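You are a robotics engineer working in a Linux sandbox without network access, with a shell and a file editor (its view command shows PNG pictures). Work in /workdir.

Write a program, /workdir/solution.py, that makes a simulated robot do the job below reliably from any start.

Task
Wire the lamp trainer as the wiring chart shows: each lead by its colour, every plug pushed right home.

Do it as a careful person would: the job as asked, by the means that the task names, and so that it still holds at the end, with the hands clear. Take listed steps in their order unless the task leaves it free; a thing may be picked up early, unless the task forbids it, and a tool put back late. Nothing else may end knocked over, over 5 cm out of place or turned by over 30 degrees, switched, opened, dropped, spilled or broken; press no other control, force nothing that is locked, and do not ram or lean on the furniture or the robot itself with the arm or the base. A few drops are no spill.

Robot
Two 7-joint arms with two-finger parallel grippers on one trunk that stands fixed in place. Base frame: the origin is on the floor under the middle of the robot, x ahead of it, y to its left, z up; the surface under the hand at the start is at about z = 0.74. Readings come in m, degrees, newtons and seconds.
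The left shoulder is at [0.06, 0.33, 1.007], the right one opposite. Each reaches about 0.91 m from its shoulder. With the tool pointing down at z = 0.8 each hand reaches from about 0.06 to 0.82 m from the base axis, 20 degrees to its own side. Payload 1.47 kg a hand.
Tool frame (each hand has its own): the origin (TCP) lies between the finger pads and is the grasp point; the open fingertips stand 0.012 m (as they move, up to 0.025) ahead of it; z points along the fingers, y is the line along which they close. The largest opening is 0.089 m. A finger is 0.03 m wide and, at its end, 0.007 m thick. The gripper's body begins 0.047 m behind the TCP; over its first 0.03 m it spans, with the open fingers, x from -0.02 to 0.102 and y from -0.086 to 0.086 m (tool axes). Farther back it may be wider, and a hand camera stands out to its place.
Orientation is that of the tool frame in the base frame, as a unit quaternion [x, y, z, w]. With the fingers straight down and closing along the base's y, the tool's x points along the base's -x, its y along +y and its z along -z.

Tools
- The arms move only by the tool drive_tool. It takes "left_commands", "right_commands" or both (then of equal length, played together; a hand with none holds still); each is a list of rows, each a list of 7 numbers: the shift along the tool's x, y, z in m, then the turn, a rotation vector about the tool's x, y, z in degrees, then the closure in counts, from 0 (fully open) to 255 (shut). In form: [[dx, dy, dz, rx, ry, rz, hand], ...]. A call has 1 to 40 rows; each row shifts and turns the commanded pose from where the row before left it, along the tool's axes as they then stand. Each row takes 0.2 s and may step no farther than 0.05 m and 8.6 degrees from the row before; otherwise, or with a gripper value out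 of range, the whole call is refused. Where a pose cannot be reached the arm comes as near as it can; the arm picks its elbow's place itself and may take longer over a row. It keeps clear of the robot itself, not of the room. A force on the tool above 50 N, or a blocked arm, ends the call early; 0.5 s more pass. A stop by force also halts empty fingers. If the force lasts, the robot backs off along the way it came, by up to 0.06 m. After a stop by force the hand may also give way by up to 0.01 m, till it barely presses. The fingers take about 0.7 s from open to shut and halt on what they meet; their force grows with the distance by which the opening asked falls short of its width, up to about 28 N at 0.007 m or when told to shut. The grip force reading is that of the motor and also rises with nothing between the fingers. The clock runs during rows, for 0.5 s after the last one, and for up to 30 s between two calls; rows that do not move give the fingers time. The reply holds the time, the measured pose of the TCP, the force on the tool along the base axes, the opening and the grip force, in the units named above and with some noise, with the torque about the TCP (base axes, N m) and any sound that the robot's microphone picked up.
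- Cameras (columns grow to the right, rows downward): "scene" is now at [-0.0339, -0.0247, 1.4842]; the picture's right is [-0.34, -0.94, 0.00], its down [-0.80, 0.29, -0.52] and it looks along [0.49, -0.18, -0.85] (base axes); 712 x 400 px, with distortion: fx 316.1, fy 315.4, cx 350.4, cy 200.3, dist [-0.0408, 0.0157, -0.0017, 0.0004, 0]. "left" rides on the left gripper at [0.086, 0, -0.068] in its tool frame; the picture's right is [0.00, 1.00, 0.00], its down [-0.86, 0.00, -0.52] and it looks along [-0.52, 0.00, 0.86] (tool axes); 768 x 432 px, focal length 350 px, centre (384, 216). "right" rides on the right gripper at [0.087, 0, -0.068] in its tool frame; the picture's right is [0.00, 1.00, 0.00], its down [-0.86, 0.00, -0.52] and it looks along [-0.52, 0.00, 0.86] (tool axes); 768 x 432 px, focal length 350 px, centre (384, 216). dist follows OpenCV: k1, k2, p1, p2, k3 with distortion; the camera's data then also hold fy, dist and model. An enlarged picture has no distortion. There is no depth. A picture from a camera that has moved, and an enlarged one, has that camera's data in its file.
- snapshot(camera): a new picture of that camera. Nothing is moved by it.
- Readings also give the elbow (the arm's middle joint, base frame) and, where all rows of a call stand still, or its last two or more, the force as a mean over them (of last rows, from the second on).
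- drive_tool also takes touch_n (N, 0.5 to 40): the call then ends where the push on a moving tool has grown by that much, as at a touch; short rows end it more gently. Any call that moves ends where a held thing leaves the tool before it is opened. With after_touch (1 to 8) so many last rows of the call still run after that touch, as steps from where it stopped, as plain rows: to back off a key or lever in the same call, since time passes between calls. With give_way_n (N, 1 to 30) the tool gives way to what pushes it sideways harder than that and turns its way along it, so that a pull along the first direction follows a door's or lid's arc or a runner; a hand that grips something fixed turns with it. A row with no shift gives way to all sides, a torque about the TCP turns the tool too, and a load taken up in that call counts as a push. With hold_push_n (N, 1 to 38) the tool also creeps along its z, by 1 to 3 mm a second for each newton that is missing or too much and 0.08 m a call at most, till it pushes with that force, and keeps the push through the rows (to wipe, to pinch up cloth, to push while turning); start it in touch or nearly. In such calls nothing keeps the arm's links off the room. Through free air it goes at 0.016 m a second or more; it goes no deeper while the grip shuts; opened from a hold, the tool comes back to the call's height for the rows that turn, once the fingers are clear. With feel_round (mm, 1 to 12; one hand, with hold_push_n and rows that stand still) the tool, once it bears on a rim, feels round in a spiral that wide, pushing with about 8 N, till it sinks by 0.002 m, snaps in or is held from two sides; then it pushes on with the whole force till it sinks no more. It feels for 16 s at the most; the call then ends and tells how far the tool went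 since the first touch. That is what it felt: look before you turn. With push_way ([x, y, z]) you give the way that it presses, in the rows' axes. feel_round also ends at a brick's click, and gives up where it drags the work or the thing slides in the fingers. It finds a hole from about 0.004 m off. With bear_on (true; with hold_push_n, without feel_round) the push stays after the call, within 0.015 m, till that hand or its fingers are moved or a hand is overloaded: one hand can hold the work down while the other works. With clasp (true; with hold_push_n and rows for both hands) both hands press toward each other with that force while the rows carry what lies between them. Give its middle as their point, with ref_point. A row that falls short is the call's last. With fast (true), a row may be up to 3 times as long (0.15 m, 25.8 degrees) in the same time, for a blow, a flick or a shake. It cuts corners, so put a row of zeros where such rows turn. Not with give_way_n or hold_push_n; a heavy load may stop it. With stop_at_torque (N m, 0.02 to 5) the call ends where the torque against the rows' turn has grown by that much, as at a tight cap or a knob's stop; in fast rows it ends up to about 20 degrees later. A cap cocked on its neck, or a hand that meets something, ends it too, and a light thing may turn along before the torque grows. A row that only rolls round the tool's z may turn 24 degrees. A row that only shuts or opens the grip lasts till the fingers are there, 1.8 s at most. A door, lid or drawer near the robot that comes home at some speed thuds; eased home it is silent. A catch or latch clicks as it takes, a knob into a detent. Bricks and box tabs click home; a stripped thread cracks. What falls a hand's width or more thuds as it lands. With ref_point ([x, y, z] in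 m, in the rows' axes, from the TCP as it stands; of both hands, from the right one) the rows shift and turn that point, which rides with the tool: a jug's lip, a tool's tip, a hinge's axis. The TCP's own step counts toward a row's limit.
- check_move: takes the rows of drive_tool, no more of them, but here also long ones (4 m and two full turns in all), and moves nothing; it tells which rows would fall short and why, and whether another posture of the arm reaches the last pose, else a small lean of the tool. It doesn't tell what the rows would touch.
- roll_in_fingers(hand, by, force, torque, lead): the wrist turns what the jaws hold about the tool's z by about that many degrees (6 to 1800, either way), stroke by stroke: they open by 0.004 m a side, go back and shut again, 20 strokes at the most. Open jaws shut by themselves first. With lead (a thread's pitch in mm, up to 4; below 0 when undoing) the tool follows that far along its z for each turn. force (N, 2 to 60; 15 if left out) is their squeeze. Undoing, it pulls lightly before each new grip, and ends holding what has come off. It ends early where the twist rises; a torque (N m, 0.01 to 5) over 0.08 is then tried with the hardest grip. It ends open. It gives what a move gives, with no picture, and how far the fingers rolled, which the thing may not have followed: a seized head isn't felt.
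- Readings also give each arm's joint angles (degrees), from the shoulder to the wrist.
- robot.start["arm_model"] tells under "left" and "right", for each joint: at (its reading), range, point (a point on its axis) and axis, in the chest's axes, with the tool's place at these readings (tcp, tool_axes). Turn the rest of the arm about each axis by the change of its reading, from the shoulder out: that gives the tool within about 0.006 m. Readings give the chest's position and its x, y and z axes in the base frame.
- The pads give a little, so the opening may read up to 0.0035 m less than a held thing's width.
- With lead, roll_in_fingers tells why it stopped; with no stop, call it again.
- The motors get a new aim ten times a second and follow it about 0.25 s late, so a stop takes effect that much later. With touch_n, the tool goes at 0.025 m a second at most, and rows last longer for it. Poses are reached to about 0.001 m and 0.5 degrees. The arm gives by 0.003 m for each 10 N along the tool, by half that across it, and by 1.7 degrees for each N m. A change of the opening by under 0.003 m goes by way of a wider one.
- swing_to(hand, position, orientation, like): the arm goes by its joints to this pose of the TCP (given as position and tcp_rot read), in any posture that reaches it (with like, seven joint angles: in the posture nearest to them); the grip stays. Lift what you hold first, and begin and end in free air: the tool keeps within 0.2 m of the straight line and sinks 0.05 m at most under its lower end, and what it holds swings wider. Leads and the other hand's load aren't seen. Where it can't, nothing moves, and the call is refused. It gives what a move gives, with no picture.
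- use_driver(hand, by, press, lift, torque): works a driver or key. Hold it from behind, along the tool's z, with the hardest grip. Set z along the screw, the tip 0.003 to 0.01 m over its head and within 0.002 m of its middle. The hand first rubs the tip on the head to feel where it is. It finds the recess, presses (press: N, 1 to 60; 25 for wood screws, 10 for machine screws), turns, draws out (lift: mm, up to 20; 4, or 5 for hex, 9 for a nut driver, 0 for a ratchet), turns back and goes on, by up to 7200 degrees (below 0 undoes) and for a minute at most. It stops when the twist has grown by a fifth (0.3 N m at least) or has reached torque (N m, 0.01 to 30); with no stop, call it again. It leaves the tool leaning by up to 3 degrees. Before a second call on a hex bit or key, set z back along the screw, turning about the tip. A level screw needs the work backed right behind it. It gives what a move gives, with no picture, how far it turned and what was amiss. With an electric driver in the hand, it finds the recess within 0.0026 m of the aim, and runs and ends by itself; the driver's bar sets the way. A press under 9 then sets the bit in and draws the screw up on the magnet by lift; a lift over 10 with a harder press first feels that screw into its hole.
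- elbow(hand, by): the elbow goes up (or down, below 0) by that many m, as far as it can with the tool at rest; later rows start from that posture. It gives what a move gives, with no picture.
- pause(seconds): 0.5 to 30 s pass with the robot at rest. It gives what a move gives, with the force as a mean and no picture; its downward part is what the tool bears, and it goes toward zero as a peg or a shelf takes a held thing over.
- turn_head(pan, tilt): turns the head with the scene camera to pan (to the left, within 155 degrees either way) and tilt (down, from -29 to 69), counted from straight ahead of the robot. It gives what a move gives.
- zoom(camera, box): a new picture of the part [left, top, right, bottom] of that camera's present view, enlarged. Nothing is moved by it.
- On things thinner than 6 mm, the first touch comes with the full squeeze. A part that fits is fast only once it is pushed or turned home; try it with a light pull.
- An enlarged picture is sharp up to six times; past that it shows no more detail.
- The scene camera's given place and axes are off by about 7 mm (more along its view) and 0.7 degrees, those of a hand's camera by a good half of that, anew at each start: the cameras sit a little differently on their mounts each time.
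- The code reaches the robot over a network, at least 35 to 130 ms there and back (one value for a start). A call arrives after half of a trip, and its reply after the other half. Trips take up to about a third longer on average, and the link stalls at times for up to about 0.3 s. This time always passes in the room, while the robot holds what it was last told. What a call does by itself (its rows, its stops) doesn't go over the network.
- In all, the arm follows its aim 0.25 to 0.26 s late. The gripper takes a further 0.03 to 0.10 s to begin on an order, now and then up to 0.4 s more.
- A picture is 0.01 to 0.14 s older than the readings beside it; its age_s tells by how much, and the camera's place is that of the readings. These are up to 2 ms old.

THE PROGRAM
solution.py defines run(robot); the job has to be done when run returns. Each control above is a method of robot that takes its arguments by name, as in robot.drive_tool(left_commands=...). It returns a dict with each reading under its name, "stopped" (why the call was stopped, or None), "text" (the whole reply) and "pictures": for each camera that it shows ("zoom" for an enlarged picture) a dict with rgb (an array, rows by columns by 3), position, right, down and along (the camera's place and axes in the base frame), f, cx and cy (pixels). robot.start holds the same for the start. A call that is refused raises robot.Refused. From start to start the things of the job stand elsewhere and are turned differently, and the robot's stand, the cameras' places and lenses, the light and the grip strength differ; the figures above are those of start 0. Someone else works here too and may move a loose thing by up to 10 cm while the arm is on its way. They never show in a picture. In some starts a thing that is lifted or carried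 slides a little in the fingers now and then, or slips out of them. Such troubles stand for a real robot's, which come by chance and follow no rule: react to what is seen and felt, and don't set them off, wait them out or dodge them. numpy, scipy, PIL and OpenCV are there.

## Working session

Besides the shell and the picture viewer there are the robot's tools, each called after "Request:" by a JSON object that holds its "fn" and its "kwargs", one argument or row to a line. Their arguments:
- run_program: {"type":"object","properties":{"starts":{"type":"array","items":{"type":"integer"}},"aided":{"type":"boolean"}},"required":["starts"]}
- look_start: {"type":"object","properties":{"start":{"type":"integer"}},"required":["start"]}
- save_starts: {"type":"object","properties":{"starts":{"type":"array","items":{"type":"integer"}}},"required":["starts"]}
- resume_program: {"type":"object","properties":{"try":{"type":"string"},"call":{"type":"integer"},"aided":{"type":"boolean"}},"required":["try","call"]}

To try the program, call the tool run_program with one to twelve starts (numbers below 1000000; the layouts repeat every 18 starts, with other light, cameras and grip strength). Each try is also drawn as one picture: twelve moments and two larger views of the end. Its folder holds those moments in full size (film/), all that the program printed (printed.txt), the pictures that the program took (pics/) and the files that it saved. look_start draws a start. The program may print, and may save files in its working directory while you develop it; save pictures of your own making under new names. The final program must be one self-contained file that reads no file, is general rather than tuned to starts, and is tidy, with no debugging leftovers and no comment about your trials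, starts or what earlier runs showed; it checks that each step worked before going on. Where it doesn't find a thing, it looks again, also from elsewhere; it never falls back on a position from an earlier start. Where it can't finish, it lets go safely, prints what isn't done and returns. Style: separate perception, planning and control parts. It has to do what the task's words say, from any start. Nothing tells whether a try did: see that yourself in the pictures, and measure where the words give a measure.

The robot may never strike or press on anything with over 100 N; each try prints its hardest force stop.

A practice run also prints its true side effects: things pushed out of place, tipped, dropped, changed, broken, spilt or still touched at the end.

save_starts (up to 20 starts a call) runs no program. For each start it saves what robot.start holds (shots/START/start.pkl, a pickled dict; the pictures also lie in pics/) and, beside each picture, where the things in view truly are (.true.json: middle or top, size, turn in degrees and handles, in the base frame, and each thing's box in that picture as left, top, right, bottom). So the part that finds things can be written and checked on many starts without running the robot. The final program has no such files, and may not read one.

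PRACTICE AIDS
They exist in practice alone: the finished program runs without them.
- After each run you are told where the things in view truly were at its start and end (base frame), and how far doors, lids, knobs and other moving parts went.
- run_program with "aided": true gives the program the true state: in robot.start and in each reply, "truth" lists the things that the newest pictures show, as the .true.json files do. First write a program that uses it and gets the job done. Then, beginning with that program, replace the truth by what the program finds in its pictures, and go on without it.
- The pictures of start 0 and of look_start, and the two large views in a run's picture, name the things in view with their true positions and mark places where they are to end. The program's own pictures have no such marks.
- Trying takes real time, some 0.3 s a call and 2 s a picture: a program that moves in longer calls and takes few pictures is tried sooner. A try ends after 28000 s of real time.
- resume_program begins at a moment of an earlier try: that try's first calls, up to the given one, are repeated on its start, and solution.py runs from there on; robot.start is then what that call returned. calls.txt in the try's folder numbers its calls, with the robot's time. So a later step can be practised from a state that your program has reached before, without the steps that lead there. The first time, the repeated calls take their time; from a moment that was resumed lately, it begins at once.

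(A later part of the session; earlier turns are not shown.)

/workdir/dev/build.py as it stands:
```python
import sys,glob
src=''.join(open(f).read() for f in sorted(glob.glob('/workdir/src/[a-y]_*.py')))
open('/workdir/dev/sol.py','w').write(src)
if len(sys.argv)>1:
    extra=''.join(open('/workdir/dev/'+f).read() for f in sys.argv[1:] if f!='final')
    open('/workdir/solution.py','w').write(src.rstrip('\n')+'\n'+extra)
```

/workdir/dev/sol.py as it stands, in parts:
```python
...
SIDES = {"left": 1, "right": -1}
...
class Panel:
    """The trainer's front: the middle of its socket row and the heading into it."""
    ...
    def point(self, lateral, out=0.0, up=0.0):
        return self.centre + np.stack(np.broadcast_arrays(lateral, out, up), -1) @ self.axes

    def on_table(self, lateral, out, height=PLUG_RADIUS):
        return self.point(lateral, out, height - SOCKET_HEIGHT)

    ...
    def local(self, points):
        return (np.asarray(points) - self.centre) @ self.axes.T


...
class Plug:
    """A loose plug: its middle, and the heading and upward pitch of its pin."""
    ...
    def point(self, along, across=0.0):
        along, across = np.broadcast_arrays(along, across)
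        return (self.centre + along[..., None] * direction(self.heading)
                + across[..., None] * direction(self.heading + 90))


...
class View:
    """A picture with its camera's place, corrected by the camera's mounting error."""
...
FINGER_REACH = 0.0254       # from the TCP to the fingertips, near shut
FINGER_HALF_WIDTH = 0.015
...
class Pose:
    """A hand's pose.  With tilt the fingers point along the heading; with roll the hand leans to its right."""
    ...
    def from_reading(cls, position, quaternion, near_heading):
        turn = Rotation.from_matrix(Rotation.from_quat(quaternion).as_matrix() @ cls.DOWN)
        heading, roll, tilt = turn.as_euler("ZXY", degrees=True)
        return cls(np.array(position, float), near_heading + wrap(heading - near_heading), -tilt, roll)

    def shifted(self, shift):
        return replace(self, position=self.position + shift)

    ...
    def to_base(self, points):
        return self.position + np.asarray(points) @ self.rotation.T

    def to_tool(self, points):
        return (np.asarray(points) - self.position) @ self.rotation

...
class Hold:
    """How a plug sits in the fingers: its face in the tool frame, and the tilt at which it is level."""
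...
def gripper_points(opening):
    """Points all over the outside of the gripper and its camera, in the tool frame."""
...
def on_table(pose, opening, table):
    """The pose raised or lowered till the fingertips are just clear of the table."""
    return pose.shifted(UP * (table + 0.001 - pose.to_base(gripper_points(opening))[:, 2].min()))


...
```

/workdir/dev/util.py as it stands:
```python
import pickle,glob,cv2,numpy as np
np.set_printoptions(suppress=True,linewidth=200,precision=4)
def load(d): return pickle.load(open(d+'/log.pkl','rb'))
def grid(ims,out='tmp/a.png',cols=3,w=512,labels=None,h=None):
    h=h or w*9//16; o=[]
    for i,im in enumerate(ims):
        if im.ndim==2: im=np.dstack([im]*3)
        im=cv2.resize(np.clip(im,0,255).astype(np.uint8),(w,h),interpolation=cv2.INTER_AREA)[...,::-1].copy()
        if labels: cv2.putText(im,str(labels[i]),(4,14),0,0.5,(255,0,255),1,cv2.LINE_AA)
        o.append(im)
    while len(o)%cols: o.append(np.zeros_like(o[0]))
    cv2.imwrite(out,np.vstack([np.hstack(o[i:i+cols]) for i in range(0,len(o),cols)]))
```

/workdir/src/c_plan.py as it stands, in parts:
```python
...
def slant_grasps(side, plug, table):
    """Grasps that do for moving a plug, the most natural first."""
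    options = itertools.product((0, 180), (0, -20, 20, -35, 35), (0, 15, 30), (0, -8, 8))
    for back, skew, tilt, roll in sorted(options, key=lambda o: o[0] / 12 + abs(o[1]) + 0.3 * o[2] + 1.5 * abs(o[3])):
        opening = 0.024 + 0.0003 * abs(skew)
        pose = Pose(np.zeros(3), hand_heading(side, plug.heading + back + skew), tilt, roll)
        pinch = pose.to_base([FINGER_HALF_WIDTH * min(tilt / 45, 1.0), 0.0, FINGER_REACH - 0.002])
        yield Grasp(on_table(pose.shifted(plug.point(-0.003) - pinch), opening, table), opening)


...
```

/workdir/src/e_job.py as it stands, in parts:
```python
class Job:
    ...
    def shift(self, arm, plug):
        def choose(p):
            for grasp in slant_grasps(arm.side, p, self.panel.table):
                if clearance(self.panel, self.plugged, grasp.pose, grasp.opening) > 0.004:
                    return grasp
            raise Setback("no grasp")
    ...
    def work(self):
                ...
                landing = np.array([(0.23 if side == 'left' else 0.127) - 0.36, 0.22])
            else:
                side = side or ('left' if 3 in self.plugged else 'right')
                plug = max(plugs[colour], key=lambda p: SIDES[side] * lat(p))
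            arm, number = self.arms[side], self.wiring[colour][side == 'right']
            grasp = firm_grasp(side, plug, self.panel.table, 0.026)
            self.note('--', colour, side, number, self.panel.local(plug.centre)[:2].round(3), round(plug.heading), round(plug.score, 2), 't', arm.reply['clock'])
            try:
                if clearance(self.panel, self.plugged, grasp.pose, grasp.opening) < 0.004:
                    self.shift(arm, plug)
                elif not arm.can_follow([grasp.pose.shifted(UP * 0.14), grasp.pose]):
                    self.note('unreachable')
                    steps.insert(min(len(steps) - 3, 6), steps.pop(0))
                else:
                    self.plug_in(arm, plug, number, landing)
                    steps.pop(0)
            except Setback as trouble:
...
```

```bash
cd /workdir && ./py - <<'E'
from sol import *
P=Panel(np.array([.5,0,.785]),0.)
p=Plug('red',P.on_table(.2,.1),90.)
for roll in (0,-8,-14):
  for tilt in (0,20,35):
    o=[]
    for skew in (0,-20,-35,-50,-65):
        opening = 0.022 + 0.0003 * abs(skew)
        pose = Pose(np.zeros(3), 90+skew, tilt, roll)
        pinch = pose.to_base([FINGER_HALF_WIDTH * min(tilt / 45, 1.0), 0.0, FINGER_REACH - 0.002])
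        q=on_table(pose.shifted(p.point(-0.003) - pinch), opening, .74)
        pts=P.local(q.to_base(gripper_points(opening))); pts=pts[pts[:,2]<0.089]
        o.append('%.3f(%d)'%(0.1-pts[:,1].min(),np.argmin(pts[:,1])//15))
    print(roll,tilt,o)
E
```

```text
0 0 ['0.062(3)', '0.068(3)', '0.067(3)', '0.060(3)', '0.048(3)']
0 20 ['0.062(3)', '0.062(3)', '0.057(3)', '0.047(3)', '0.033(3)']
0 35 ['0.062(3)', '0.058(3)', '0.049(3)', '0.037(3)', '0.033(0)']
-8 0 ['0.053(3)', '0.059(3)', '0.059(3)', '0.054(3)', '0.044(3)']
-8 20 ['0.054(3)', '0.053(3)', '0.049(3)', '0.041(3)', '0.030(0)']
-8 35 ['0.055(3)', '0.048(3)', '0.041(3)', '0.033(0)', '0.032(0)']
-14 0 ['0.045(3)', '0.052(3)', '0.052(3)', '0.049(3)', '0.041(3)']
-14 20 ['0.047(3)', '0.045(3)', '0.042(3)', '0.035(3)', '0.030(0)']
-14 35 ['0.049(3)', '0.040(3)', '0.034(3)', '0.031(0)', '0.031(0)']
```

```bash
cd /workdir && ./py - <<'E'
s=open('src/c_plan.py').read()
s=s.replace("(0, -20, 20, -35, 35), (0, 15, 30), (0, -8, 8))","(0, -20, 20, -35, 35, -50, 50), (0, 20, 33), (0, -8, 8, -13, 13))").replace("0.024 + 0.0003 * abs(skew)","0.022 + 0.00036 * abs(skew)")
open('src/c_plan.py','w').write(s)
s=open('src/e_job.py').read()
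s=s.replace("grasp.opening) > 0.004:","grasp.opening) > 0.002:").replace("grasp.opening) < 0.004:","grasp.opening) < 0.003:")
open('src/e_job.py','w').write(s)
E
./py dev/build.py rec.py
```

```text
(no output)
```

Request:
{"fn": "run_program", "kwargs": {
  "starts": [2,3,4,8,12,14],
  "aided": true
}}

```text
start 2: the program ran to its end; ended at 454 s after 281 calls; force stops 0; side effects: none; picture: runs/009_start2/film.png
truly, at the start (base frame, m): red patch lead middle [0.397, -0.09, 0.743]; red test plug middle [0.347, 0.136, 0.746], turned 9.0 degrees; red test plug middle [0.444, -0.317, 0.746], turned 10.0 degrees; yellow patch lead middle [0.261, 0.02, 0.742]; yellow test plug middle [0.26, 0.252, 0.746], turned -31.0 degrees; yellow test plug middle [0.263, -0.212, 0.746], turned 86.0 degrees; black patch lead middle [0.217, -0.013, 0.742]; black test plug middle [0.217, 0.218, 0.746], turned -19.0 degrees; black test plug middle [0.218, -0.245, 0.746], turned 33.0 degrees; blue patch lead middle [0.376, -0.085, 0.742]; blue test plug middle [0.397, 0.141, 0.746], turned 7.0 degrees; blue test plug middle [0.356, -0.311, 0.746], turned 23.0 degrees; green patch lead middle [0.306, -0.068, 0.742]; green test plug middle [0.306, 0.164, 0.746], turned -94.0 degrees; green test plug middle [0.305, -0.3, 0.746], turned 146.0 degrees; lamp trainer middle [0.512, -0.008, 0.807], turned -87.0 degrees
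truly, at the end (base frame, m): red patch lead middle [0.333, 0.162, 0.762]; red test plug middle [0.45, 0.219, 0.785], turned 77.0 degrees; red test plug middle [0.455, 0.117, 0.785], turned 90.0 degrees; yellow patch lead middle [0.354, 0.038, 0.761]; yellow test plug middle [0.452, 0.168, 0.785], turned -119.0 degrees; yellow test plug middle [0.465, -0.086, 0.785], turned -96.0 degrees; black patch lead middle [0.371, -0.09, 0.771]; black test plug middle [0.457, 0.066, 0.785], turned 99.0 degrees; black test plug middle [0.472, -0.239, 0.785], turned -92.0 degrees; blue patch lead middle [0.366, -0.095, 0.761]; blue test plug middle [0.46, 0.015, 0.785], turned -95.0 degrees; blue test plug middle [0.467, -0.137, 0.785], turned -87.0 degrees; green patch lead middle [0.347, -0.118, 0.76]; green test plug middle [0.462, -0.036, 0.785], turned 102.0 degrees; green test plug middle [0.47, -0.188, 0.785], turned -87.0 degrees; plug-in lamp middle [0.51, -0.541, 0.773], turned 90.0 degrees

start 3: the program ran to its end; ended at 499 s after 313 calls; force stops 0; side effects: none; picture: runs/009_start3/film.png
truly, at the start (base frame, m): red patch lead middle [0.397, -0.038, 0.742]; red test plug middle [0.379, 0.187, 0.746], turned 175.0 degrees; red test plug middle [0.434, -0.263, 0.746], turned -163.0 degrees; yellow patch lead middle [0.402, -0.006, 0.743]; yellow test plug middle [0.407, 0.226, 0.746], turned -2.0 degrees; yellow test plug middle [0.391, -0.237, 0.746], turned 172.0 degrees; black patch lead middle [0.276, 0.077, 0.742]; black test plug middle [0.297, 0.308, 0.746], turned -24.0 degrees; black test plug middle [0.256, -0.154, 0.746], turned 28.0 degrees; blue patch lead middle [0.428, 0.076, 0.743]; blue test plug middle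 [0.441, 0.308, 0.746], turned -62.0 degrees; blue test plug middle [0.41, -0.155, 0.746], turned -93.0 degrees; green patch lead middle [0.324, 0.031, 0.742]; green test plug middle [0.332, 0.263, 0.746], turned -97.0 degrees; green test plug middle [0.314, -0.201, 0.746], turned 144.0 degrees; lamp trainer middle [0.574, 0.023, 0.807], turned -102.0 degrees
truly, at the end (base frame, m): red patch lead middle [0.331, 0.147, 0.745]; red test plug middle [0.196, 0.13, 0.61], turned 172.0 degrees; red test plug middle [0.549, 0.158, 0.785], turned 72.0 degrees; yellow patch lead middle [0.431, 0.102, 0.759]; yellow test plug middle [0.559, 0.208, 0.785], turned 88.0 degrees; yellow test plug middle [0.508, -0.042, 0.785], turned 88.0 degrees; black patch lead middle [0.417, -0.019, 0.768]; black test plug middle [0.539, 0.108, 0.785], turned 90.0 degrees; black test plug middle [0.478, -0.192, 0.785], turned -116.0 degrees; blue patch lead middle [0.452, 0.018, 0.768]; blue test plug middle [0.529, 0.058, 0.785], turned 85.0 degrees; blue test plug middle [0.498, -0.092, 0.785], turned -102.0 degrees; green patch lead middle [0.386, -0.055, 0.76]; green test plug middle [0.519, 0.008, 0.785], turned -106.0 degrees; green test plug middle [0.488, -0.142, 0.785], turned -101.0 degrees; plug-in lamp middle [0.56, -0.491, 0.773], turned 90.0 degrees
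[135] SETBACK the grip on the yellow plug reads 0.0003
[200] SETBACK not home

start 4: the program ran to its end; ended at 542 s after 366 calls; force stops 0; side effects: none; picture: runs/009_start4/film.png
truly, at the start (base frame, m): red patch lead middle [0.358, -0.037, 0.742]; red test plug middle [0.414, 0.187, 0.746], turned -33.0 degrees; red test plug middle [0.295, -0.26, 0.746], turned 170.0 degrees; yellow patch lead middle [0.27, 0.072, 0.742]; yellow test plug middle [0.266, 0.304, 0.746], turned -31.0 degrees; yellow test plug middle [0.275, -0.16, 0.746], turned 86.0 degrees; black patch lead middle [0.213, 0.067, 0.742]; black test plug middle [0.207, 0.299, 0.746], turned -18.0 degrees; black test plug middle [0.22, -0.165, 0.746], turned 34.0 degrees; blue patch lead middle [0.438, 0.085, 0.742]; blue test plug middle [0.447, 0.317, 0.746], turned -45.0 degrees; blue test plug middle [0.429, -0.147, 0.746], turned 21.0 degrees; green patch lead middle [0.332, 0.001, 0.743]; green test plug middle [0.312, 0.232, 0.746], turned -172.0 degrees; green test plug middle [0.352, -0.228, 0.746], turned -112.0 degrees; lamp trainer middle [0.551, 0.086, 0.807], turned -85.0 degrees
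truly, at the end (base frame, m): red patch lead middle [0.358, -0.037, 0.742]; red test plug middle [0.414, 0.188, 0.746], turned -141.0 degrees; red test plug middle [0.295, -0.26, 0.746], turned 138.0 degrees; yellow patch lead middle [0.268, 0.072, 0.742]; yellow test plug middle [0.266, 0.304, 0.746], turned -9.0 degrees; yellow test plug middle [0.275, -0.16, 0.746], turned 123.0 degrees; black patch lead middle [0.213, 0.067, 0.742]; black test plug middle [0.207, 0.299, 0.746], turned -18.0 degrees; black test plug middle [0.22, -0.165, 0.746], turned 34.0 degrees; blue patch lead middle [0.437, 0.078, 0.742]; blue test plug middle [0.447, 0.31, 0.746], turned -83.0 degrees; blue test plug middle [0.429, -0.154, 0.746], turned 42.0 degrees; green patch lead middle [0.355, 0.026, 0.753]; green test plug middle [0.501, 0.056, 0.785], turned 97.0 degrees; green test plug middle [0.423, 0.066, 0.746], turned 74.0 degrees; plug-in lamp middle [0.51, -0.491, 0.773], turned 90.0 degrees
[60] SETBACK the left hand was held up: out of reach
[75] SETBACK the left hand was held up: out of reach
[92] SETBACK the left hand was held up: out of reach
[112] SETBACK the left hand was held up: out of reach
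[131] SETBACK the left hand was held up: out of reach
[150] SETBACK the left hand was held up: out of reach
[169] SETBACK the left hand was held up: out of reach
[188] SETBACK the left hand was held up: out of reach
[207] SETBACK the left hand was held up: out of reach
[224] SETBACK the left hand was held up: out of reach
[230] SETBACK the left hand was held up: out of reach
[249] SETBACK the left hand was held up: out of reach
[268] SETBACK the left hand was held up: out of reach
[288] SETBACK the left hand was held up: out of reach
[305] SETBACK the left hand was held up: out of reach
[325] SETBACK the left hand was held up: out of reach
[344] SETBACK the left hand was held up: out of reach
[362] SETBACK the left hand was held up: out of reach

start 8: the program ran to its end; ended at 516 s after 261 calls; force stops 3, the hardest at 50 N; side effects: none; picture: runs/009_start8/film.png
truly, at the start (base frame, m): red patch lead middle [0.341, -0.037, 0.742]; red test plug middle [0.334, 0.195, 0.746], turned -25.0 degrees; red test plug middle [0.347, -0.269, 0.746], turned 160.0 degrees; yellow patch lead middle [0.261, -0.042, 0.742]; yellow test plug middle [0.261, 0.19, 0.746], turned -32.0 degrees; yellow test plug middle [0.262, -0.274, 0.746], turned 86.0 degrees; black patch lead middle [0.211, -0.043, 0.742]; black test plug middle [0.206, 0.189, 0.746], turned -18.0 degrees; black test plug middle [0.217, -0.275, 0.746], turned 34.0 degrees; blue patch lead middle [0.379, -0.032, 0.742]; blue test plug middle [0.378, 0.2, 0.746], turned -42.0 degrees; blue test plug middle [0.38, -0.264, 0.746], turned 23.0 degrees; green patch lead middle [0.298, -0.02, 0.742]; green test plug middle [0.289, 0.212, 0.746], turned -92.0 degrees; green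 test plug middle [0.307, -0.252, 0.746], turned 148.0 degrees; lamp trainer middle [0.471, -0.039, 0.807], turned -89.0 degrees
truly, at the end (base frame, m): red patch lead middle [0.339, -0.036, 0.742]; red test plug middle [0.334, 0.196, 0.746], turned -63.0 degrees; red test plug middle [0.348, -0.267, 0.746], turned 178.0 degrees; yellow patch lead middle [0.255, -0.042, 0.742]; yellow test plug middle [0.261, 0.19, 0.746], turned -35.0 degrees; yellow test plug middle [0.26, -0.274, 0.746], turned 150.0 degrees; black patch lead middle [0.211, -0.043, 0.742]; black test plug middle [0.206, 0.189, 0.746], turned -18.0 degrees; black test plug middle [0.217, -0.275, 0.746], turned 34.0 degrees; blue patch lead middle [0.38, -0.032, 0.742]; blue test plug middle [0.378, 0.2, 0.746], turned -46.0 degrees; blue test plug middle [0.38, -0.264, 0.746], turned 9.0 degrees; green patch lead middle [0.318, -0.035, 0.754]; green test plug middle [0.42, -0.065, 0.785], turned -93.0 degrees; green test plug middle [0.352, -0.064, 0.751], turned -79.0 degrees; plug-in lamp middle [0.51, -0.591, 0.773], turned 90.0 degrees
[58] SETBACK the left hand was held up: out of reach
[70] SETBACK the grip on the green plug reads 0.0
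[84] SETBACK the left hand was held up: stopped in row 40 (left hand): the held thing left the tool; the commanded pose is now the measured one
[103] SETBACK the left hand was held up: out of reach
[119] SETBACK the left hand was held up: out of reach
[140] SETBACK the left hand was held up: out of reach
[151] SETBACK the grip on the green plug reads 0.0
[160] SETBACK the left hand was held up: out of reach
[169] SETBACK the left hand was held up: out of reach
[178] SETBACK the left hand was held up: out of reach
[187] SETBACK the left hand was held up: out of reach
[196] SETBACK the left hand was held up: out of reach
[205] SETBACK the left hand was held up: stopped in row 22 (left hand): the force on the tool passed its limit at 50 N (the readings are from after the stop); the com
[214] SETBACK the left hand was held up: out of reach
[223] SETBACK the left hand was held up: out of reach
[232] SETBACK the left hand was held up: stopped in row 22 (left hand): the force on the tool passed its limit at 50 N (the readings are from after the stop); the com
[244] SETBACK the grip on the green plug reads 0.0
[256] SETBACK the grip on the green plug reads 0.0

start 12: the program ran to its end; ended at 441 s after 297 calls; force stops 0; side effects: none; picture: runs/009_start12/film.png
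truly, at the start (base frame, m): red patch lead middle [0.522, -0.005, 0.742]; red test plug middle [0.565, 0.22, 0.746], turned -150.0 degrees; red test plug middle [0.512, -0.236, 0.746], turned 144.0 degrees; yellow patch lead middle [0.368, 0.066, 0.742]; yellow test plug middle [0.368, 0.298, 0.746], turned -16.0 degrees; yellow test plug middle [0.368, -0.166, 0.746], turned 86.0 degrees; black patch lead middle [0.342, -0.016, 0.743]; black test plug middle [0.401, 0.204, 0.746], turned 56.0 degrees; black test plug middle [0.32, -0.247, 0.746], turned -5.0 degrees; blue patch lead middle [0.51, 0.105, 0.742]; blue test plug middle [0.524, 0.337, 0.746], turned 49.0 degrees; blue test plug middle [0.501, -0.126, 0.746], turned -9.0 degrees; green patch lead middle [0.456, 0.015, 0.742]; green test plug middle [0.455, 0.247, 0.746], turned -94.0 degrees; green test plug middle [0.457, -0.217, 0.746], turned 146.0 degrees; lamp trainer middle [0.632, 0.077, 0.807], turned -95.0 degrees
truly, at the end (base frame, m): red patch lead middle [0.376, 0.179, 0.743]; red test plug middle [0.247, 0.152, 0.606], turned -178.0 degrees; red test plug middle [0.592, 0.209, 0.785], turned 60.0 degrees; yellow patch lead middle [0.48, 0.143, 0.763]; yellow test plug middle [0.597, 0.26, 0.785], turned 142.0 degrees; yellow test plug middle [0.573, 0.006, 0.785], turned 99.0 degrees; black patch lead middle [0.48, 0.016, 0.771]; black test plug middle [0.587, 0.158, 0.785], turned -99.0 degrees; black test plug middle [0.559, -0.147, 0.785], turned -92.0 degrees; blue patch lead middle [0.461, 0.038, 0.76]; blue test plug middle [0.583, 0.107, 0.785], turned 85.0 degrees; blue test plug middle [0.569, -0.045, 0.785], turned -95.0 degrees; green patch lead middle [0.452, -0.016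, 0.761]; green test plug middle [0.578, 0.057, 0.785], turned -97.0 degrees; green test plug middle [0.564, -0.096, 0.785], turned -95.0 degrees; plug-in lamp middle [0.61, -0.491, 0.773], turned 90.0 degrees
[76] SETBACK not home

start 14: the program ran to its end; ended at 502 s after 335 calls; force stops 0; side effects: none; picture: runs/009_start14/film.png
truly, at the start (base frame, m): red patch lead middle [0.312, -0.023, 0.744]; red test plug middle [0.324, 0.207, 0.746], turned -25.0 degrees; red test plug middle [0.321, -0.255, 0.746], turned 167.0 degrees; yellow patch lead middle [0.31, -0.025, 0.743]; yellow test plug middle [0.277, 0.203, 0.746], turned -175.0 degrees; yellow test plug middle [0.352, -0.252, 0.746], turned -172.0 degrees; black patch lead middle [0.23, 0.04, 0.742]; black test plug middle [0.208, 0.271, 0.746], turned -14.0 degrees; black test plug middle [0.253, -0.191, 0.746], turned 38.0 degrees; blue patch lead middle [0.358, 0.088, 0.746]; blue test plug middle [0.348, 0.32, 0.746], turned 179.0 degrees; blue test plug middle [0.382, -0.142, 0.746], turned -173.0 degrees; green patch lead middle [0.35, 0.088, 0.742]; green test plug middle [0.399, 0.314, 0.746], turned -64.0 degrees; green test plug middle [0.297, -0.138, 0.746], turned 119.0 degrees; lamp trainer middle [0.536, 0.089, 0.807], turned -83.0 degrees
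truly, at the end (base frame, m): red patch lead middle [0.321, -0.022, 0.744]; red test plug middle [0.324, 0.209, 0.746], turned -167.0 degrees; red test plug middle [0.321, -0.254, 0.746], turned 146.0 degrees; yellow patch lead middle [0.323, -0.021, 0.743]; yellow test plug middle [0.282, 0.207, 0.746], turned -160.0 degrees; yellow test plug middle [0.351, -0.25, 0.746], turned 180.0 degrees; black patch lead middle [0.23, 0.04, 0.742]; black test plug middle [0.208, 0.271, 0.746], turned -14.0 degrees; black test plug middle [0.253, -0.191, 0.746], turned 38.0 degrees; blue patch lead middle [0.339, 0.087, 0.745]; blue test plug middle [0.349, 0.317, 0.746], turned 173.0 degrees; blue test plug middle [0.382, -0.138, 0.746], turned -156.0 degrees; green patch lead middle [0.373, 0.047, 0.754]; green test plug middle [0.488, 0.057, 0.785], turned -83.0 degrees; green test plug middle [0.425, 0.057, 0.746], turned 67.0 degrees; plug-in lamp middle [0.51, -0.491, 0.773], turned 90.0 degrees
[57] SETBACK the left hand was held up: out of reach
[76] SETBACK the left hand was held up: out of reach
[96] SETBACK the left hand was held up: out of reach
[107] SETBACK the grip on the green plug reads 0.0026
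[123] SETBACK the left hand was held up: out of reach
[139] SETBACK the left hand was held up: out of reach
[158] SETBACK the left hand was held up: out of reach
[175] SETBACK the left hand was held up: out of reach
[191] SETBACK the left hand was held up: out of reach
[197] SETBACK the left hand was held up: out of reach
[213] SETBACK the left hand was held up: out of reach
[232] SETBACK the left hand was held up: out of reach
[247] SETBACK the left hand was held up: out of reach
[266] SETBACK the left hand was held up: out of reach
[281] SETBACK the left hand was held up: out of reach
[300] SETBACK the left hand was held up: out of reach
[316] SETBACK the left hand was held up: out of reach
[331] SETBACK the left hand was held up: out of reach
```

```bash
cd /workdir; cut -c1-330 runs/009_start2/notes.txt | sed 's/array//g; s/np.float64//g' | head -52; echo; sed -n 12,22p runs/009_start4/notes.txt | cut -c1-250
```

```text
[29] cal 64 0.193 Panel(centre=([ 0.4695, -0.0092,  0.7856]), heading=2.859555857790202) {'red': (1, 3), 'yellow': (2, 7), 'green': (6, 9), 'blue': (5, 8), 'black': (4, 10)}
[30] -- green left 6 [0.18  0.155] 87 0.99 t 26.1
[35] down green 0.97 True None [ 0.6 -0.3 -0.6] [-0.13  0.06 -0.12]
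[43] disc [-0.2 -0.1] w 0.012
[49] push 6 [ 0.6 21.   0.6] [-0.4 -0.6 -0.8] [-5.65 -0.58 -0.09] 4.8 stopped in row 3 (left hand): it sank and bears again, or is held from two sides; the commanded pose is now the measured one ['the left tool went since the first touch: [0.0064, 0.0005, 0.0007]', 'heard: snap', 'stopped in row 3 (left hand): it sank and bears 
[51]   pull [-0.4 -0.6 -0.9] [0.56 0.22 1.  ] []
[52]   pull [-0.4 -0.6 -0.9] [ 4.63 -0.1  -0.03] []
[53]   pull [-0.3 -0.3 -0.9] [ 6.28 -0.1  -0.63] []
[54]   pull [-0.3 -0.2 -0.6] [ 5.96 -0.32 -0.62] []
[55]   pull [-0.4  1.2 -0.6] [ 6.44  0.01 -0.45] []
[56] push [-0.4 -0.8 -2.4] [-8.01 -1.1   1.29] ['the left tool went since the first touch: [0.0026, 0.0002, 0.0004]']
[61] -- blue left 5 [0.152 0.066] 100 1.0 t 105.9
[61] shift blue [ 0.152  0.066 -0.039] Grasp(pose=Pose(position=([0.3938, 0.1358, 0.7693]), heading=(100.5), tilt=0, roll=-8), opening=0.022)
[65] down blue 0.97 True None [-1.   0.  -0.7] [ 0.04  0.1  -0.31]
[72] -- blue left 5 [0.155 0.096] 102 1.0 t 124.3
[77] down blue 0.97 False stopped in row 2 (left hand): the force on the tool changed by as much as was asked; the commanded pose now lies on the row's line, as far along as the tool got [-2.8  2.2 -0.5] [0.1 0.3 1.9]
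[86] disc [-0.3  0.2] w 0.0119
[90] push 5 [-0.2 20.4  0.3] [-0.5 -0.5  0.2] [-5.71  0.64  1.34] 4.5 stopped in row 3 (left hand): it sank and bears again, or is held from two sides; the commanded pose is now the measured one ['the left tool went since the first touch: [0.0065, 0.0002, 0.0005]', 'heard: snap', 'stopped in row 3 (left hand): it sank and bears 
[96] -- black left 4 [0.24  0.242] 92 0.89 t 159.5
[101] down black 0.72 True None [1.  0.6 0.2] [-0.16  0.11 -0.5 ]
[107] disc [-0.2  0. ] w 0.0119
[113] push 4 [ 0.4 20.8 -0.1] [-0.1 -5.6 -0.1] [-4.97 -0.87  1.17] 5.0 stopped in row 3 (left hand): it sank and bears again, or is held from two sides; the commanded pose is now the measured one ['the left tool went since the first touch: [0.0058, 0.0006, 0.0005]', 'heard: snap', 'stopped in row 3 (left hand): it sank and bears
[119] -- yellow left 2 [0.27  0.197] 90 1.0 t 193.3
[124] down yellow 0.84 True None [-1.3  0.   0.3] [ 0.05  0.06 -0.07]
[130] disc [-0.   0.3] w 0.0119
[133] push 2 [ 0.4 21.2 -0.5] [-0.5 -1.4 -1.2] [-5.11 -1.41  1.01] 5.0 stopped in row 3 (left hand): it sank and bears again, or is held from two sides; the commanded pose is now the measured one ['the left tool went since the first touch: [0.0064, 0.001, -0.0005]', 'heard: snap', 'stopped in row 3 (left hand): it sank and bears
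[138] -- yellow right 7 [-0.177  0.219] -86 1.0 t 45.7
[143] down yellow 0.84 True None [ 0.8 -1.1 -1.3] [-0.02 -0.34  0.06]
[150] disc [0.  0.2] w 0.0122
[154] push 7 [-0.1 21.3 -0.5] [-0.3 -0.1  0.4] [-6.09 -0.67  1.69] 3.9 stopped in row 3 (right hand): it sank and bears again, or is held from two sides; the commanded pose is now the measured one ['the right tool went since the first touch: [0.0158, 0.0007, 0.0019]', 'heard: snap', 'stopped in row 3 (right hand): it sank and be
[160] -- blue right 8 [-0.31   0.138] -102 1.0 t 253.0
[165] down blue 0.97 True None [-0.6  2.2 -0.1] [ 0.13  0.01 -0.14]
[172] disc [0.4 0.5] w 0.012
[177] push 8 [-0.5 21.5 -0.1] [-0.5  0.3 -0.9] [-5.25  0.11  1.12] 4.4 stopped in row 3 (right hand): it sank and bears again, or is held from two sides; the commanded pose is now the measured one ['the right tool went since the first touch: [0.0065, 0.0, -0.0003]', 'heard: snap', 'stopped in row 3 (right hand): it sank and bear
[182] -- green right 9 [-0.319  0.174] -74 0.99 t 286.3
[187] down green 0.97 True None [1.2 2.1 0.4] [ 0.38 -0.39 -0.05]
[194] disc [-0.5 -0.5] w 0.0122
[197] push 9 [-0.6 20.6  0.5] [-0.2  0.8 -0.8] [-5.44 -0.84 -0.15] 4.4 stopped in row 3 (right hand): it sank and bears again, or is held from two sides; the commanded pose is now the measured one ['the right tool went since the first touch: [0.0064, 0.0006, 0.0002]', 'heard: snap', 'stopped in row 3 (right hand): it sank and be
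[202] -- black right 10 [-0.24   0.263] -87 0.95 t 316.5
[207] down black 0.59 True None [-0.8 -0.2  0.6] [-0.01  0.06 -0.23]
[214] disc [-0.1 -0.2] w 0.0119
[217] push 10 [ 0.3 21.5 -0.3] [-0.3 -4.7 -1.4] [-8.53 -0.56  1.66] 6.9 stopped in row 3 (right hand): it sank and bears again, or is held from two sides; the commanded pose is now the measured one ['the right tool went since the first touch: [0.008, 0.0002, 0.0011]', 'heard: snap', 'stopped in row 3 (right hand): it sank and be
[222] -- red right 3 [-0.305  0.041] -75 1.0 t 350.8
[222] shift red [-0.305  0.041 -0.039] Grasp(pose=Pose(position=([ 0.4433, -0.313 ,  0.767 ]), heading=(-75.0), tilt=0, roll=0), opening=0.022)
[226] down red 0.97 True None [ 1.8  0.  -0. ] [-0.08  0.08 -0.04]
[233] -- red right 3 [-0.306  0.085] -82 1.0 t 367.8
[238] down red 0.94 True None [ 1.7  1.5 -1.8] [0.01 0.01 0.14]
[242] draw 30.0 True
[247] disc [-0.3  0.8] w 0.0119
[252] push 3 [-0.  20.5  0.1] [-0.3 -0.7  0.3] [-5.23 -1.98  1.19] 4.4 stopped in row 3 (right hand): it sank and bears again, or is held from two sides; the commanded pose is now the measured one ['the right tool went since the first touch: [0.006, 0.001, 0.0008]', 'heard: snap', 'stopped in row 3 (right hand): it sank and bear
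[257] -- red left 1 [-0.163  0.287] -98 1.0 t 221.8
[262] down red 0.97 True None [-0.7 -2.3  1.1] [-0.39  0.06 -0.06]

[60] SETBACK the left hand was held up: out of reach
[64] -- green left 6 [-0.325  0.176] -72 0.99 t 107.3
[69] down green 0.97 True None [ 1.  -4.3  1.9] [ 0.09  0.04 -0.25]
[75] SETBACK the left hand was held up: out of reach
[80] -- green left 6 [-0.008  0.086] -21 0.98 t 141.4
[85] down green 0.84 True None [ 1.3 -0.8  0.3] [-0.01  0.12 -0.09]
[92] SETBACK the left hand was held up: out of reach
[96] -- green left 6 [-0.012  0.081] -12 0.99 t 165.2
[101] down green 0.78 False stopped in row 2 (left hand): the force on the tool changed by as much as was asked; the commanded pose now lies on the row's line, as far along as the tool got [-1.7  0.8 -1.6] [-1.   0.1  0.1]
[110] disc None w 0.0118
[112] SETBACK the left hand was held up: out of reach
```

View /workdir/runs/009_start2/film.png

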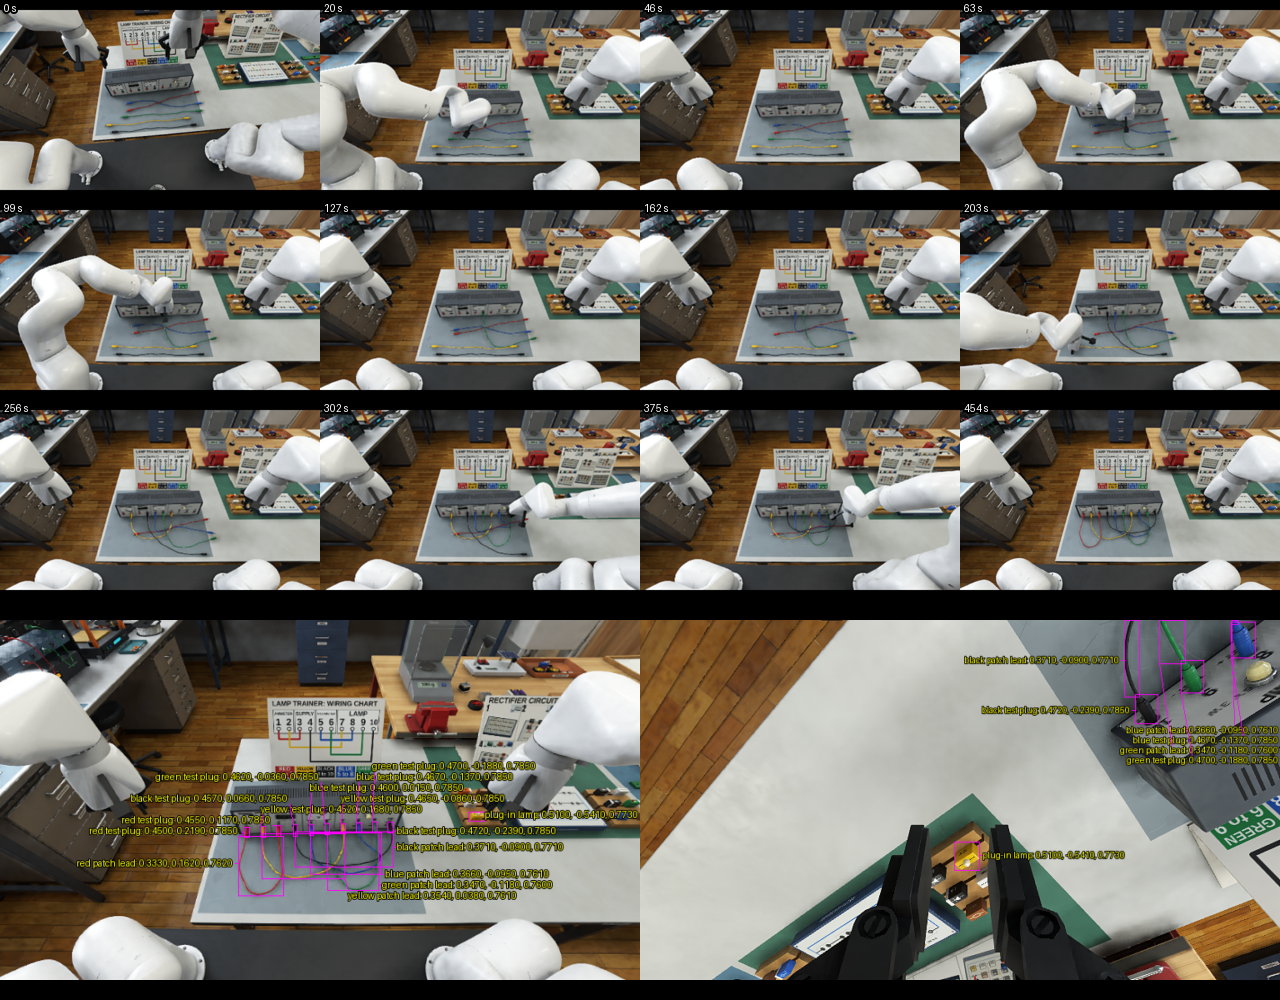

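```bash
cd /workdir && cat > dev/an.py <<'E'
from util import *
from sol import *
import json,os
def rload(d):
    L=pickle.load(open(d+'/log.pkl','rb')); return {e['n']:e for e in L}
def pic(d,e):
    c=list(e['pictures'])[0]; p=dict(e['pictures'][c]); p['rgb']=cv2.imread('%s/pics/%03d_%s.png'%(d,e['n'],c))[...,::-1].copy(); return p
def panel(e): return Panel(e['cal'][0],e['cal'][1])
def view(d,e): return View(pic(d,e),e['cal'][2][e['kw']['camera']])
def pose(e,s): return Pose.from_reading(e[s+'_position'],e[s+'_tcp_rot'],90*SIDES[s])
def extra(e): return [l[:200] for l in e['text'].split('\n') if not l.startswith(('clock','left_','right_','chest','head pan')) and 'allow' not in l]
def show(d,a,b):
    L=rload(d)
    for n in range(a,min(b,len(L))+1):
        e=L[n]; s='left' if ('left_commands' in e['kw'] or e['kw'].get('hand')=='left') else 'right'
        if 'clock' in e and s+'_position' in e:
            p=pose(e,s); P=panel(e) if 'cal' in e else None
            print(n,e['name'],'/'.join(e['who'][1:4][::-1]),s[0],len(e['kw'].get(s+'_commands',[])),e['clock'],(P.local(p.position)*1000).round(1) if P else p.position,np.round([p.heading,p.tilt,p.roll],1),'F',e[s+'_force'],'w',e[s+'_width'],'J',np.round(e[s+'_joint angles']).astype(int).tolist(),extra(e))
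        else: print(n,e['name'],extra(e) if e['name']=='check_move' else '')
def surveys(d): return [e for e in rload(d).values() if e['name']=='zoom' and 'survey' in e['who']]
if __name__=='__main__':
    import sys; show(glob.glob('runs/'+sys.argv[1])[0],int(sys.argv[2]),int(sys.argv[3]))
E
./py dev/an.py 009_start4 47 63 | cut -c1-330; sed -n 1,11p runs/009_start4/notes.txt | cut -c1-150;  ./py - <<'E'
from an import *
for s in (2,3,12):
    d=f'runs/009_start{s}'; L=rload(d); last=None; o={}
    for e in L.values():
        if 'clock' in e and 'left_width' in e: last=e
        if e['name']=='zoom' and 'plug_in' in e['who'] and 'pick' not in e['who']:
            side=e['kw']['camera']; p=pose(last,side)
            c=[p.to_tool(t['centre']) for t in e['truth'] if 'test plug' in t['name']]
            c=min(c,key=lambda q:np.linalg.norm(q-[0,0,.025])) if c else np.full(3,np.nan)
            h=Hold(*e['hold']); o.setdefault(tuple(h.face),[]).append((e['n'],((c-(h.face-h.axis*.011))*1000).round(1).tolist()))
    for v in o.values(): print(s,v)
E
```

```text
47 drive_tool place/move/follow l 3 69.5 [-25.5  44.2  22.8] [ 4.6 12.4  0.1] F [-0.3, -0.3, -0.4] w 0.012 J [47, 14, -11, 132, -13, 25, -127] []
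48 drive_tool place/move/follow l 3 70.8 [-25.5  44.2  22.8] [ 4.6 12.4  0.1] F [-0.8, 0.9, 0.0] w 0.012 J [47, 14, -11, 132, -13, 25, -127] []
49 drive_tool place/move/follow l 3 71.9 [-25.6  45.2  23.6] [ 4.6 12.4  0.1] F [-0.3, -0.4, 0.6] w 0.012 J [47, 14, -11, 132, -13, 26, -127] []
50 zoom 
51 drive_tool work/plug_in/push l 3 76.6 [-25.3  23.   23.2] [4.7 9.1 0.8] F [-2.3, -0.3, -1.2] w 0.012 J [42, 17, -8, 126, -8, 31, -134] ['the left tool went since the first touch: [0.007, 0.0004, 0.0012]', 'heard: snap', 'stopped in row 3 (left hand): it sank and bears again, or is held from two sides; the commanded pose is no
52 zoom 
53 drive_tool work/plug_in/follow l 3 77.9 [-25.3  23.1  23.1] [4.5 9.3 0.7] F [2.7, -0.2, -1.7] w 0.012 J [42, 17, -8, 126, -8, 30, -134] []
54 drive_tool work/plug_in/follow l 3 79.1 [-25.4  23.1  23. ] [4.7 9.4 0.8] F [4.2, 0.2, -1.9] w 0.012 J [43, 17, -8, 126, -8, 30, -134] []
55 drive_tool work/plug_in/follow l 3 80.3 [-25.4  23.1  23. ] [4.7 9.4 0.8] F [3.9, 0.1, -1.7] w 0.012 J [43, 17, -8, 126, -8, 30, -134] []
56 drive_tool work/plug_in/follow l 3 81.5 [-25.2  23.4  23. ] [4.5 9.4 0.7] F [5.7, -0.8, -3.0] w 0.012 J [42, 17, -8, 126, -8, 30, -134] []
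57 drive_tool work/plug_in/follow l 3 82.7 [-25.3  24.4  23.2] [4.7 9.4 0.7] F [5.7, -0.5, -1.9] w 0.012 J [43, 17, -8, 126, -8, 30, -134] []
58 drive_tool work/plug_in/push l 3 99.8 [-26.1  21.8  23.7] [ 6.4  7.3 -0.2] F [-10.0, 11.7, -6.7] w 0.012 J [39, 18, -5, 125, -6, 32, -135] ['the left tool went since the first touch: [0.0009, -0.0005, 0.0004]']
59 drive_tool work/plug_in/set_grip l 2 101.5 [-26.   21.9  23.7] [ 6.4  7.3 -0.2] F [1.1, -0.4, 0.7] w 0.0247 J [39, 18, -5, 125, -6, 32, -135] []
60 drive_tool plug_in/move/follow l 2 102.5 [-32.   23.4  82.9] [ 5.8  8.7 -1.2] F [-0.4, 0.0, 0.1] w 0.0247 J [39, 11, -4, 124, -6, 39, -134] []
61 drive_tool run/work/follow l 1 103.3 [-31.7  52.4  82.2] [ 5.9  8.8 -1.4] F [-0.3, 0.4, -1.3] w 0.0247 J [40, 7, -3, 128, -8, 37, -131] []
62 drive_tool run/work/set_grip l 2 104.5 [-31.9  52.7  82.1] [ 5.8  8.8 -1.2] F [-1.1, 0.0, 0.2] w 0.03 J [40, 7, -3, 128, -8, 38, -131] []
63 drive_tool work/park/follow l 11 107.3 [327.9 154.9 263.5] [40.2 -0.2 -0.4] F [-0.5, -0.6, -0.5] w 0.03 J [18, -45, -22, 138, -15, 85, -136] []
[30] cal 69 0.201 Panel(centre=array([0.5087, 0.082 , 0.7852]), heading=4.576760128386247) {'red': (1, 3), 'yellow': (2, 7), 'green': (6, 9), 'blue': 
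[31] -- green left 6 [0.164 0.185] 92 0.98 t 24.6
[36] down green 0.97 True None [ 0.2  1.1 -0.3] [-0.1   0.13 -0.11]
[45] disc [ 0.  -0.1] w 0.012
[51] push 6 [-0.1 21.2  1.1] [ 0.5  0.3 -0.7] [-5.95  0.12 -0.12] 4.7 stopped in row 3 (left hand): it sank and bears again, or is held from two sides
[53]   pull [ 0.5  0.3 -0.7] [ 1.16 -0.23 -1.77] []
[54]   pull [ 0.4  0.3 -0.7] [ 4.7   0.45 -1.1 ] []
[55]   pull [ 0.4  0.3 -0.7] [ 4.19  0.76 -1.1 ] []
[56]   pull [ 0.6  0.6 -0.8] [ 5.92 -0.82 -2.79] []
[57]   pull [ 0.5  1.6 -0.6] [ 6.16  0.26 -2.13] []
[58] push [ 0.  -0.1 -0.9] [-7.72 -0.85  0.42] ['the left tool went since the first touch: [0.0009, -0.0005, 0.0004]']
2 [(38, [-1.2, 0.1, 1.1]), (43, [-1.7, 0.3, 0.5]), (48, [-1.1, -0.3, 0.5]), (50, [-1.6, 0.4, 0.6])]
2 [(80, [-1.5, 0.4, 1.5]), (86, [-1.1, 0.2, 0.8]), (89, [-1.0, 0.4, 1.2]), (91, [-1.0, 0.7, 1.5])]
2 [(104, [3.4, 0.4, 0.0]), (107, [3.8, 0.3, -0.2]), (112, [3.9, 0.2, -0.3]), (114, [3.2, 0.2, -0.7])]
2 [(127, [-0.6, 0.0, 0.9]), (130, [-1.1, 0.3, 1.2]), (132, [-1.6, 0.1, 0.5]), (134, [-1.0, -0.3, -0.0])]
2 [(146, [-1.7, -0.1, 1.1]), (150, [-1.5, -0.1, 0.5]), (153, [-1.9, 0.2, 0.5]), (155, [-1.5, 0.3, 0.7])]
2 [(168, [-1.5, 0.3, 1.2]), (172, [-2.5, -0.1, 0.8]), (176, [-2.3, -0.3, 1.2]), (178, [-1.4, 0.5, 0.1])]
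2 [(190, [-2.2, -0.2, 1.2]), (194, [-1.9, 0.3, 1.1]), (196, [-2.0, 0.5, 0.7]), (198, [-2.3, 0.2, 0.8])]
2 [(210, [3.8, 0.1, 0.1]), (214, [3.8, -0.0, 0.0]), (216, [3.5, -0.1, -0.4]), (218, [3.7, 0.2, -0.8])]
2 [(241, [-1.1, -0.3, 1.0]), (247, [-1.2, 0.3, 0.7]), (251, [-2.1, 0.4, 1.2]), (253, [-1.8, -0.3, 1.6])]
2 [(265, [-1.0, -0.6, 0.9]), (270, [-1.1, -0.2, 0.9]), (274, [-1.7, 0.1, 0.3]), (276, [-1.2, -0.3, 0.5])]
3 [(38, [-0.6, 0.3, 1.1]), (42, [-0.5, -0.4, 0.7]), (46, [-0.7, 0.1, 1.3]), (48, [-0.9, -0.1, 1.1])]
3 [(67, [-0.5, 0.2, 1.1]), (71, [-0.1, -0.1, 1.3]), (76, [0.1, 0.1, 1.2]), (78, [-0.6, 0.1, 1.2])]
3 [(90, [0.1, 0.3, 0.9]), (96, [-0.7, -0.3, 1.0]), (99, [-0.4, -0.4, 0.2]), (101, [-0.5, 0.1, 0.8])]
3 [(114, [-0.6, 0.3, 1.2]), (119, [-0.4, 0.1, 0.8]), (122, [-1.1, 0.9, 1.2]), (124, [-0.2, 0.2, -0.1])]
3 [(147, [-2.0, -0.1, 1.5]), (151, [-2.1, 0.2, 1.3]), (154, [-2.5, 0.0, 1.8]), (156, [-1.9, -0.2, 1.5])]
3 [(191, [-4.3, 0.1, 1.9]), (195, [-4.3, -0.6, 2.4]), (198, [-4.4, -0.3, 2.0]), (200, [-4.3, -0.0, 1.2])]
3 [(223, [-1.8, 0.3, -0.7]), (226, [-1.7, -0.0, -0.6]), (229, [-1.7, -0.8, -0.4]), (231, [-1.3, -0.2, -0.9])]
3 [(243, [-2.7, 0.2, 1.6]), (246, [-1.9, -0.2, 1.4]), (250, [-2.1, -0.5, 1.7]), (252, [-2.1, 0.2, 1.3])]
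3 [(264, [-2.9, 0.0, 1.6]), (269, [-2.9, 0.1, 1.0]), (272, [-2.5, -0.1, 1.6]), (274, [-3.2, -0.5, 0.4])]
3 [(297, [-3.0, -0.3, 1.6]), (303, [-2.9, -0.2, 1.2]), (306, [-2.4, -0.1, 1.3]), (308, [-2.7, -0.2, 0.8])]
12 [(39, [-1.4, 0.6, 0.0]), (42, [-0.6, 0.3, -0.7]), (45, [-1.4, -0.1, -0.5]), (47, [-0.8, 0.4, -0.2])]
12 [(65, [-1.5, -0.4, -0.1]), (71, [-1.1, 0.2, 0.6]), (74, [-0.9, -0.4, 0.7]), (76, [-1.2, 0.7, 1.1])]
12 [(89, [-0.3, 0.3, -0.4]), (95, [0.0, -0.1, -0.6]), (100, [-0.4, 0.3, -1.2]), (102, [-0.3, -0.1, -0.9])]
12 [(114, [-0.9, -0.1, -0.3]), (119, [-0.2, -0.0, -0.5]), (122, [-0.0, 0.1, -0.6]), (124, [-0.3, -0.1, -1.3])]
12 [(136, [-1.4, -0.1, -0.2]), (141, [-1.6, -0.3, -0.3]), (145, [-1.9, -0.3, -1.1]), (147, [-1.7, 0.3, -0.5])]
12 [(160, [0.2, 0.1, -0.2]), (164, [-0.2, 0.8, 0.0]), (169, [-0.6, 0.3, -0.4]), (171, [0.4, 0.2, -1.1])]
12 [(195, [-0.0, 0.2, -0.3]), (201, [-0.4, -0.5, -0.3]), (205, [0.4, -0.5, -0.2]), (207, [-0.1, 0.1, -1.0])]
12 [(219, [-0.0, 0.1, -0.5]), (225, [0.1, 0.4, -0.5]), (228, [0.3, -0.3, -0.3]), (230, [0.3, -0.1, -0.5])]
12 [(243, [0.4, -0.4, -0.5]), (249, [-0.2, 0.4, -0.8]), (252, [-0.5, -0.0, -0.9]), (254, [0.3, -0.2, -1.4])]
12 [(278, [-0.3, 0.2, -0.3]), (286, [0.0, -0.5, -0.2]), (289, [-0.2, -0.0, -0.8]), (291, [-0.0, 0.0, 0.1])]
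```

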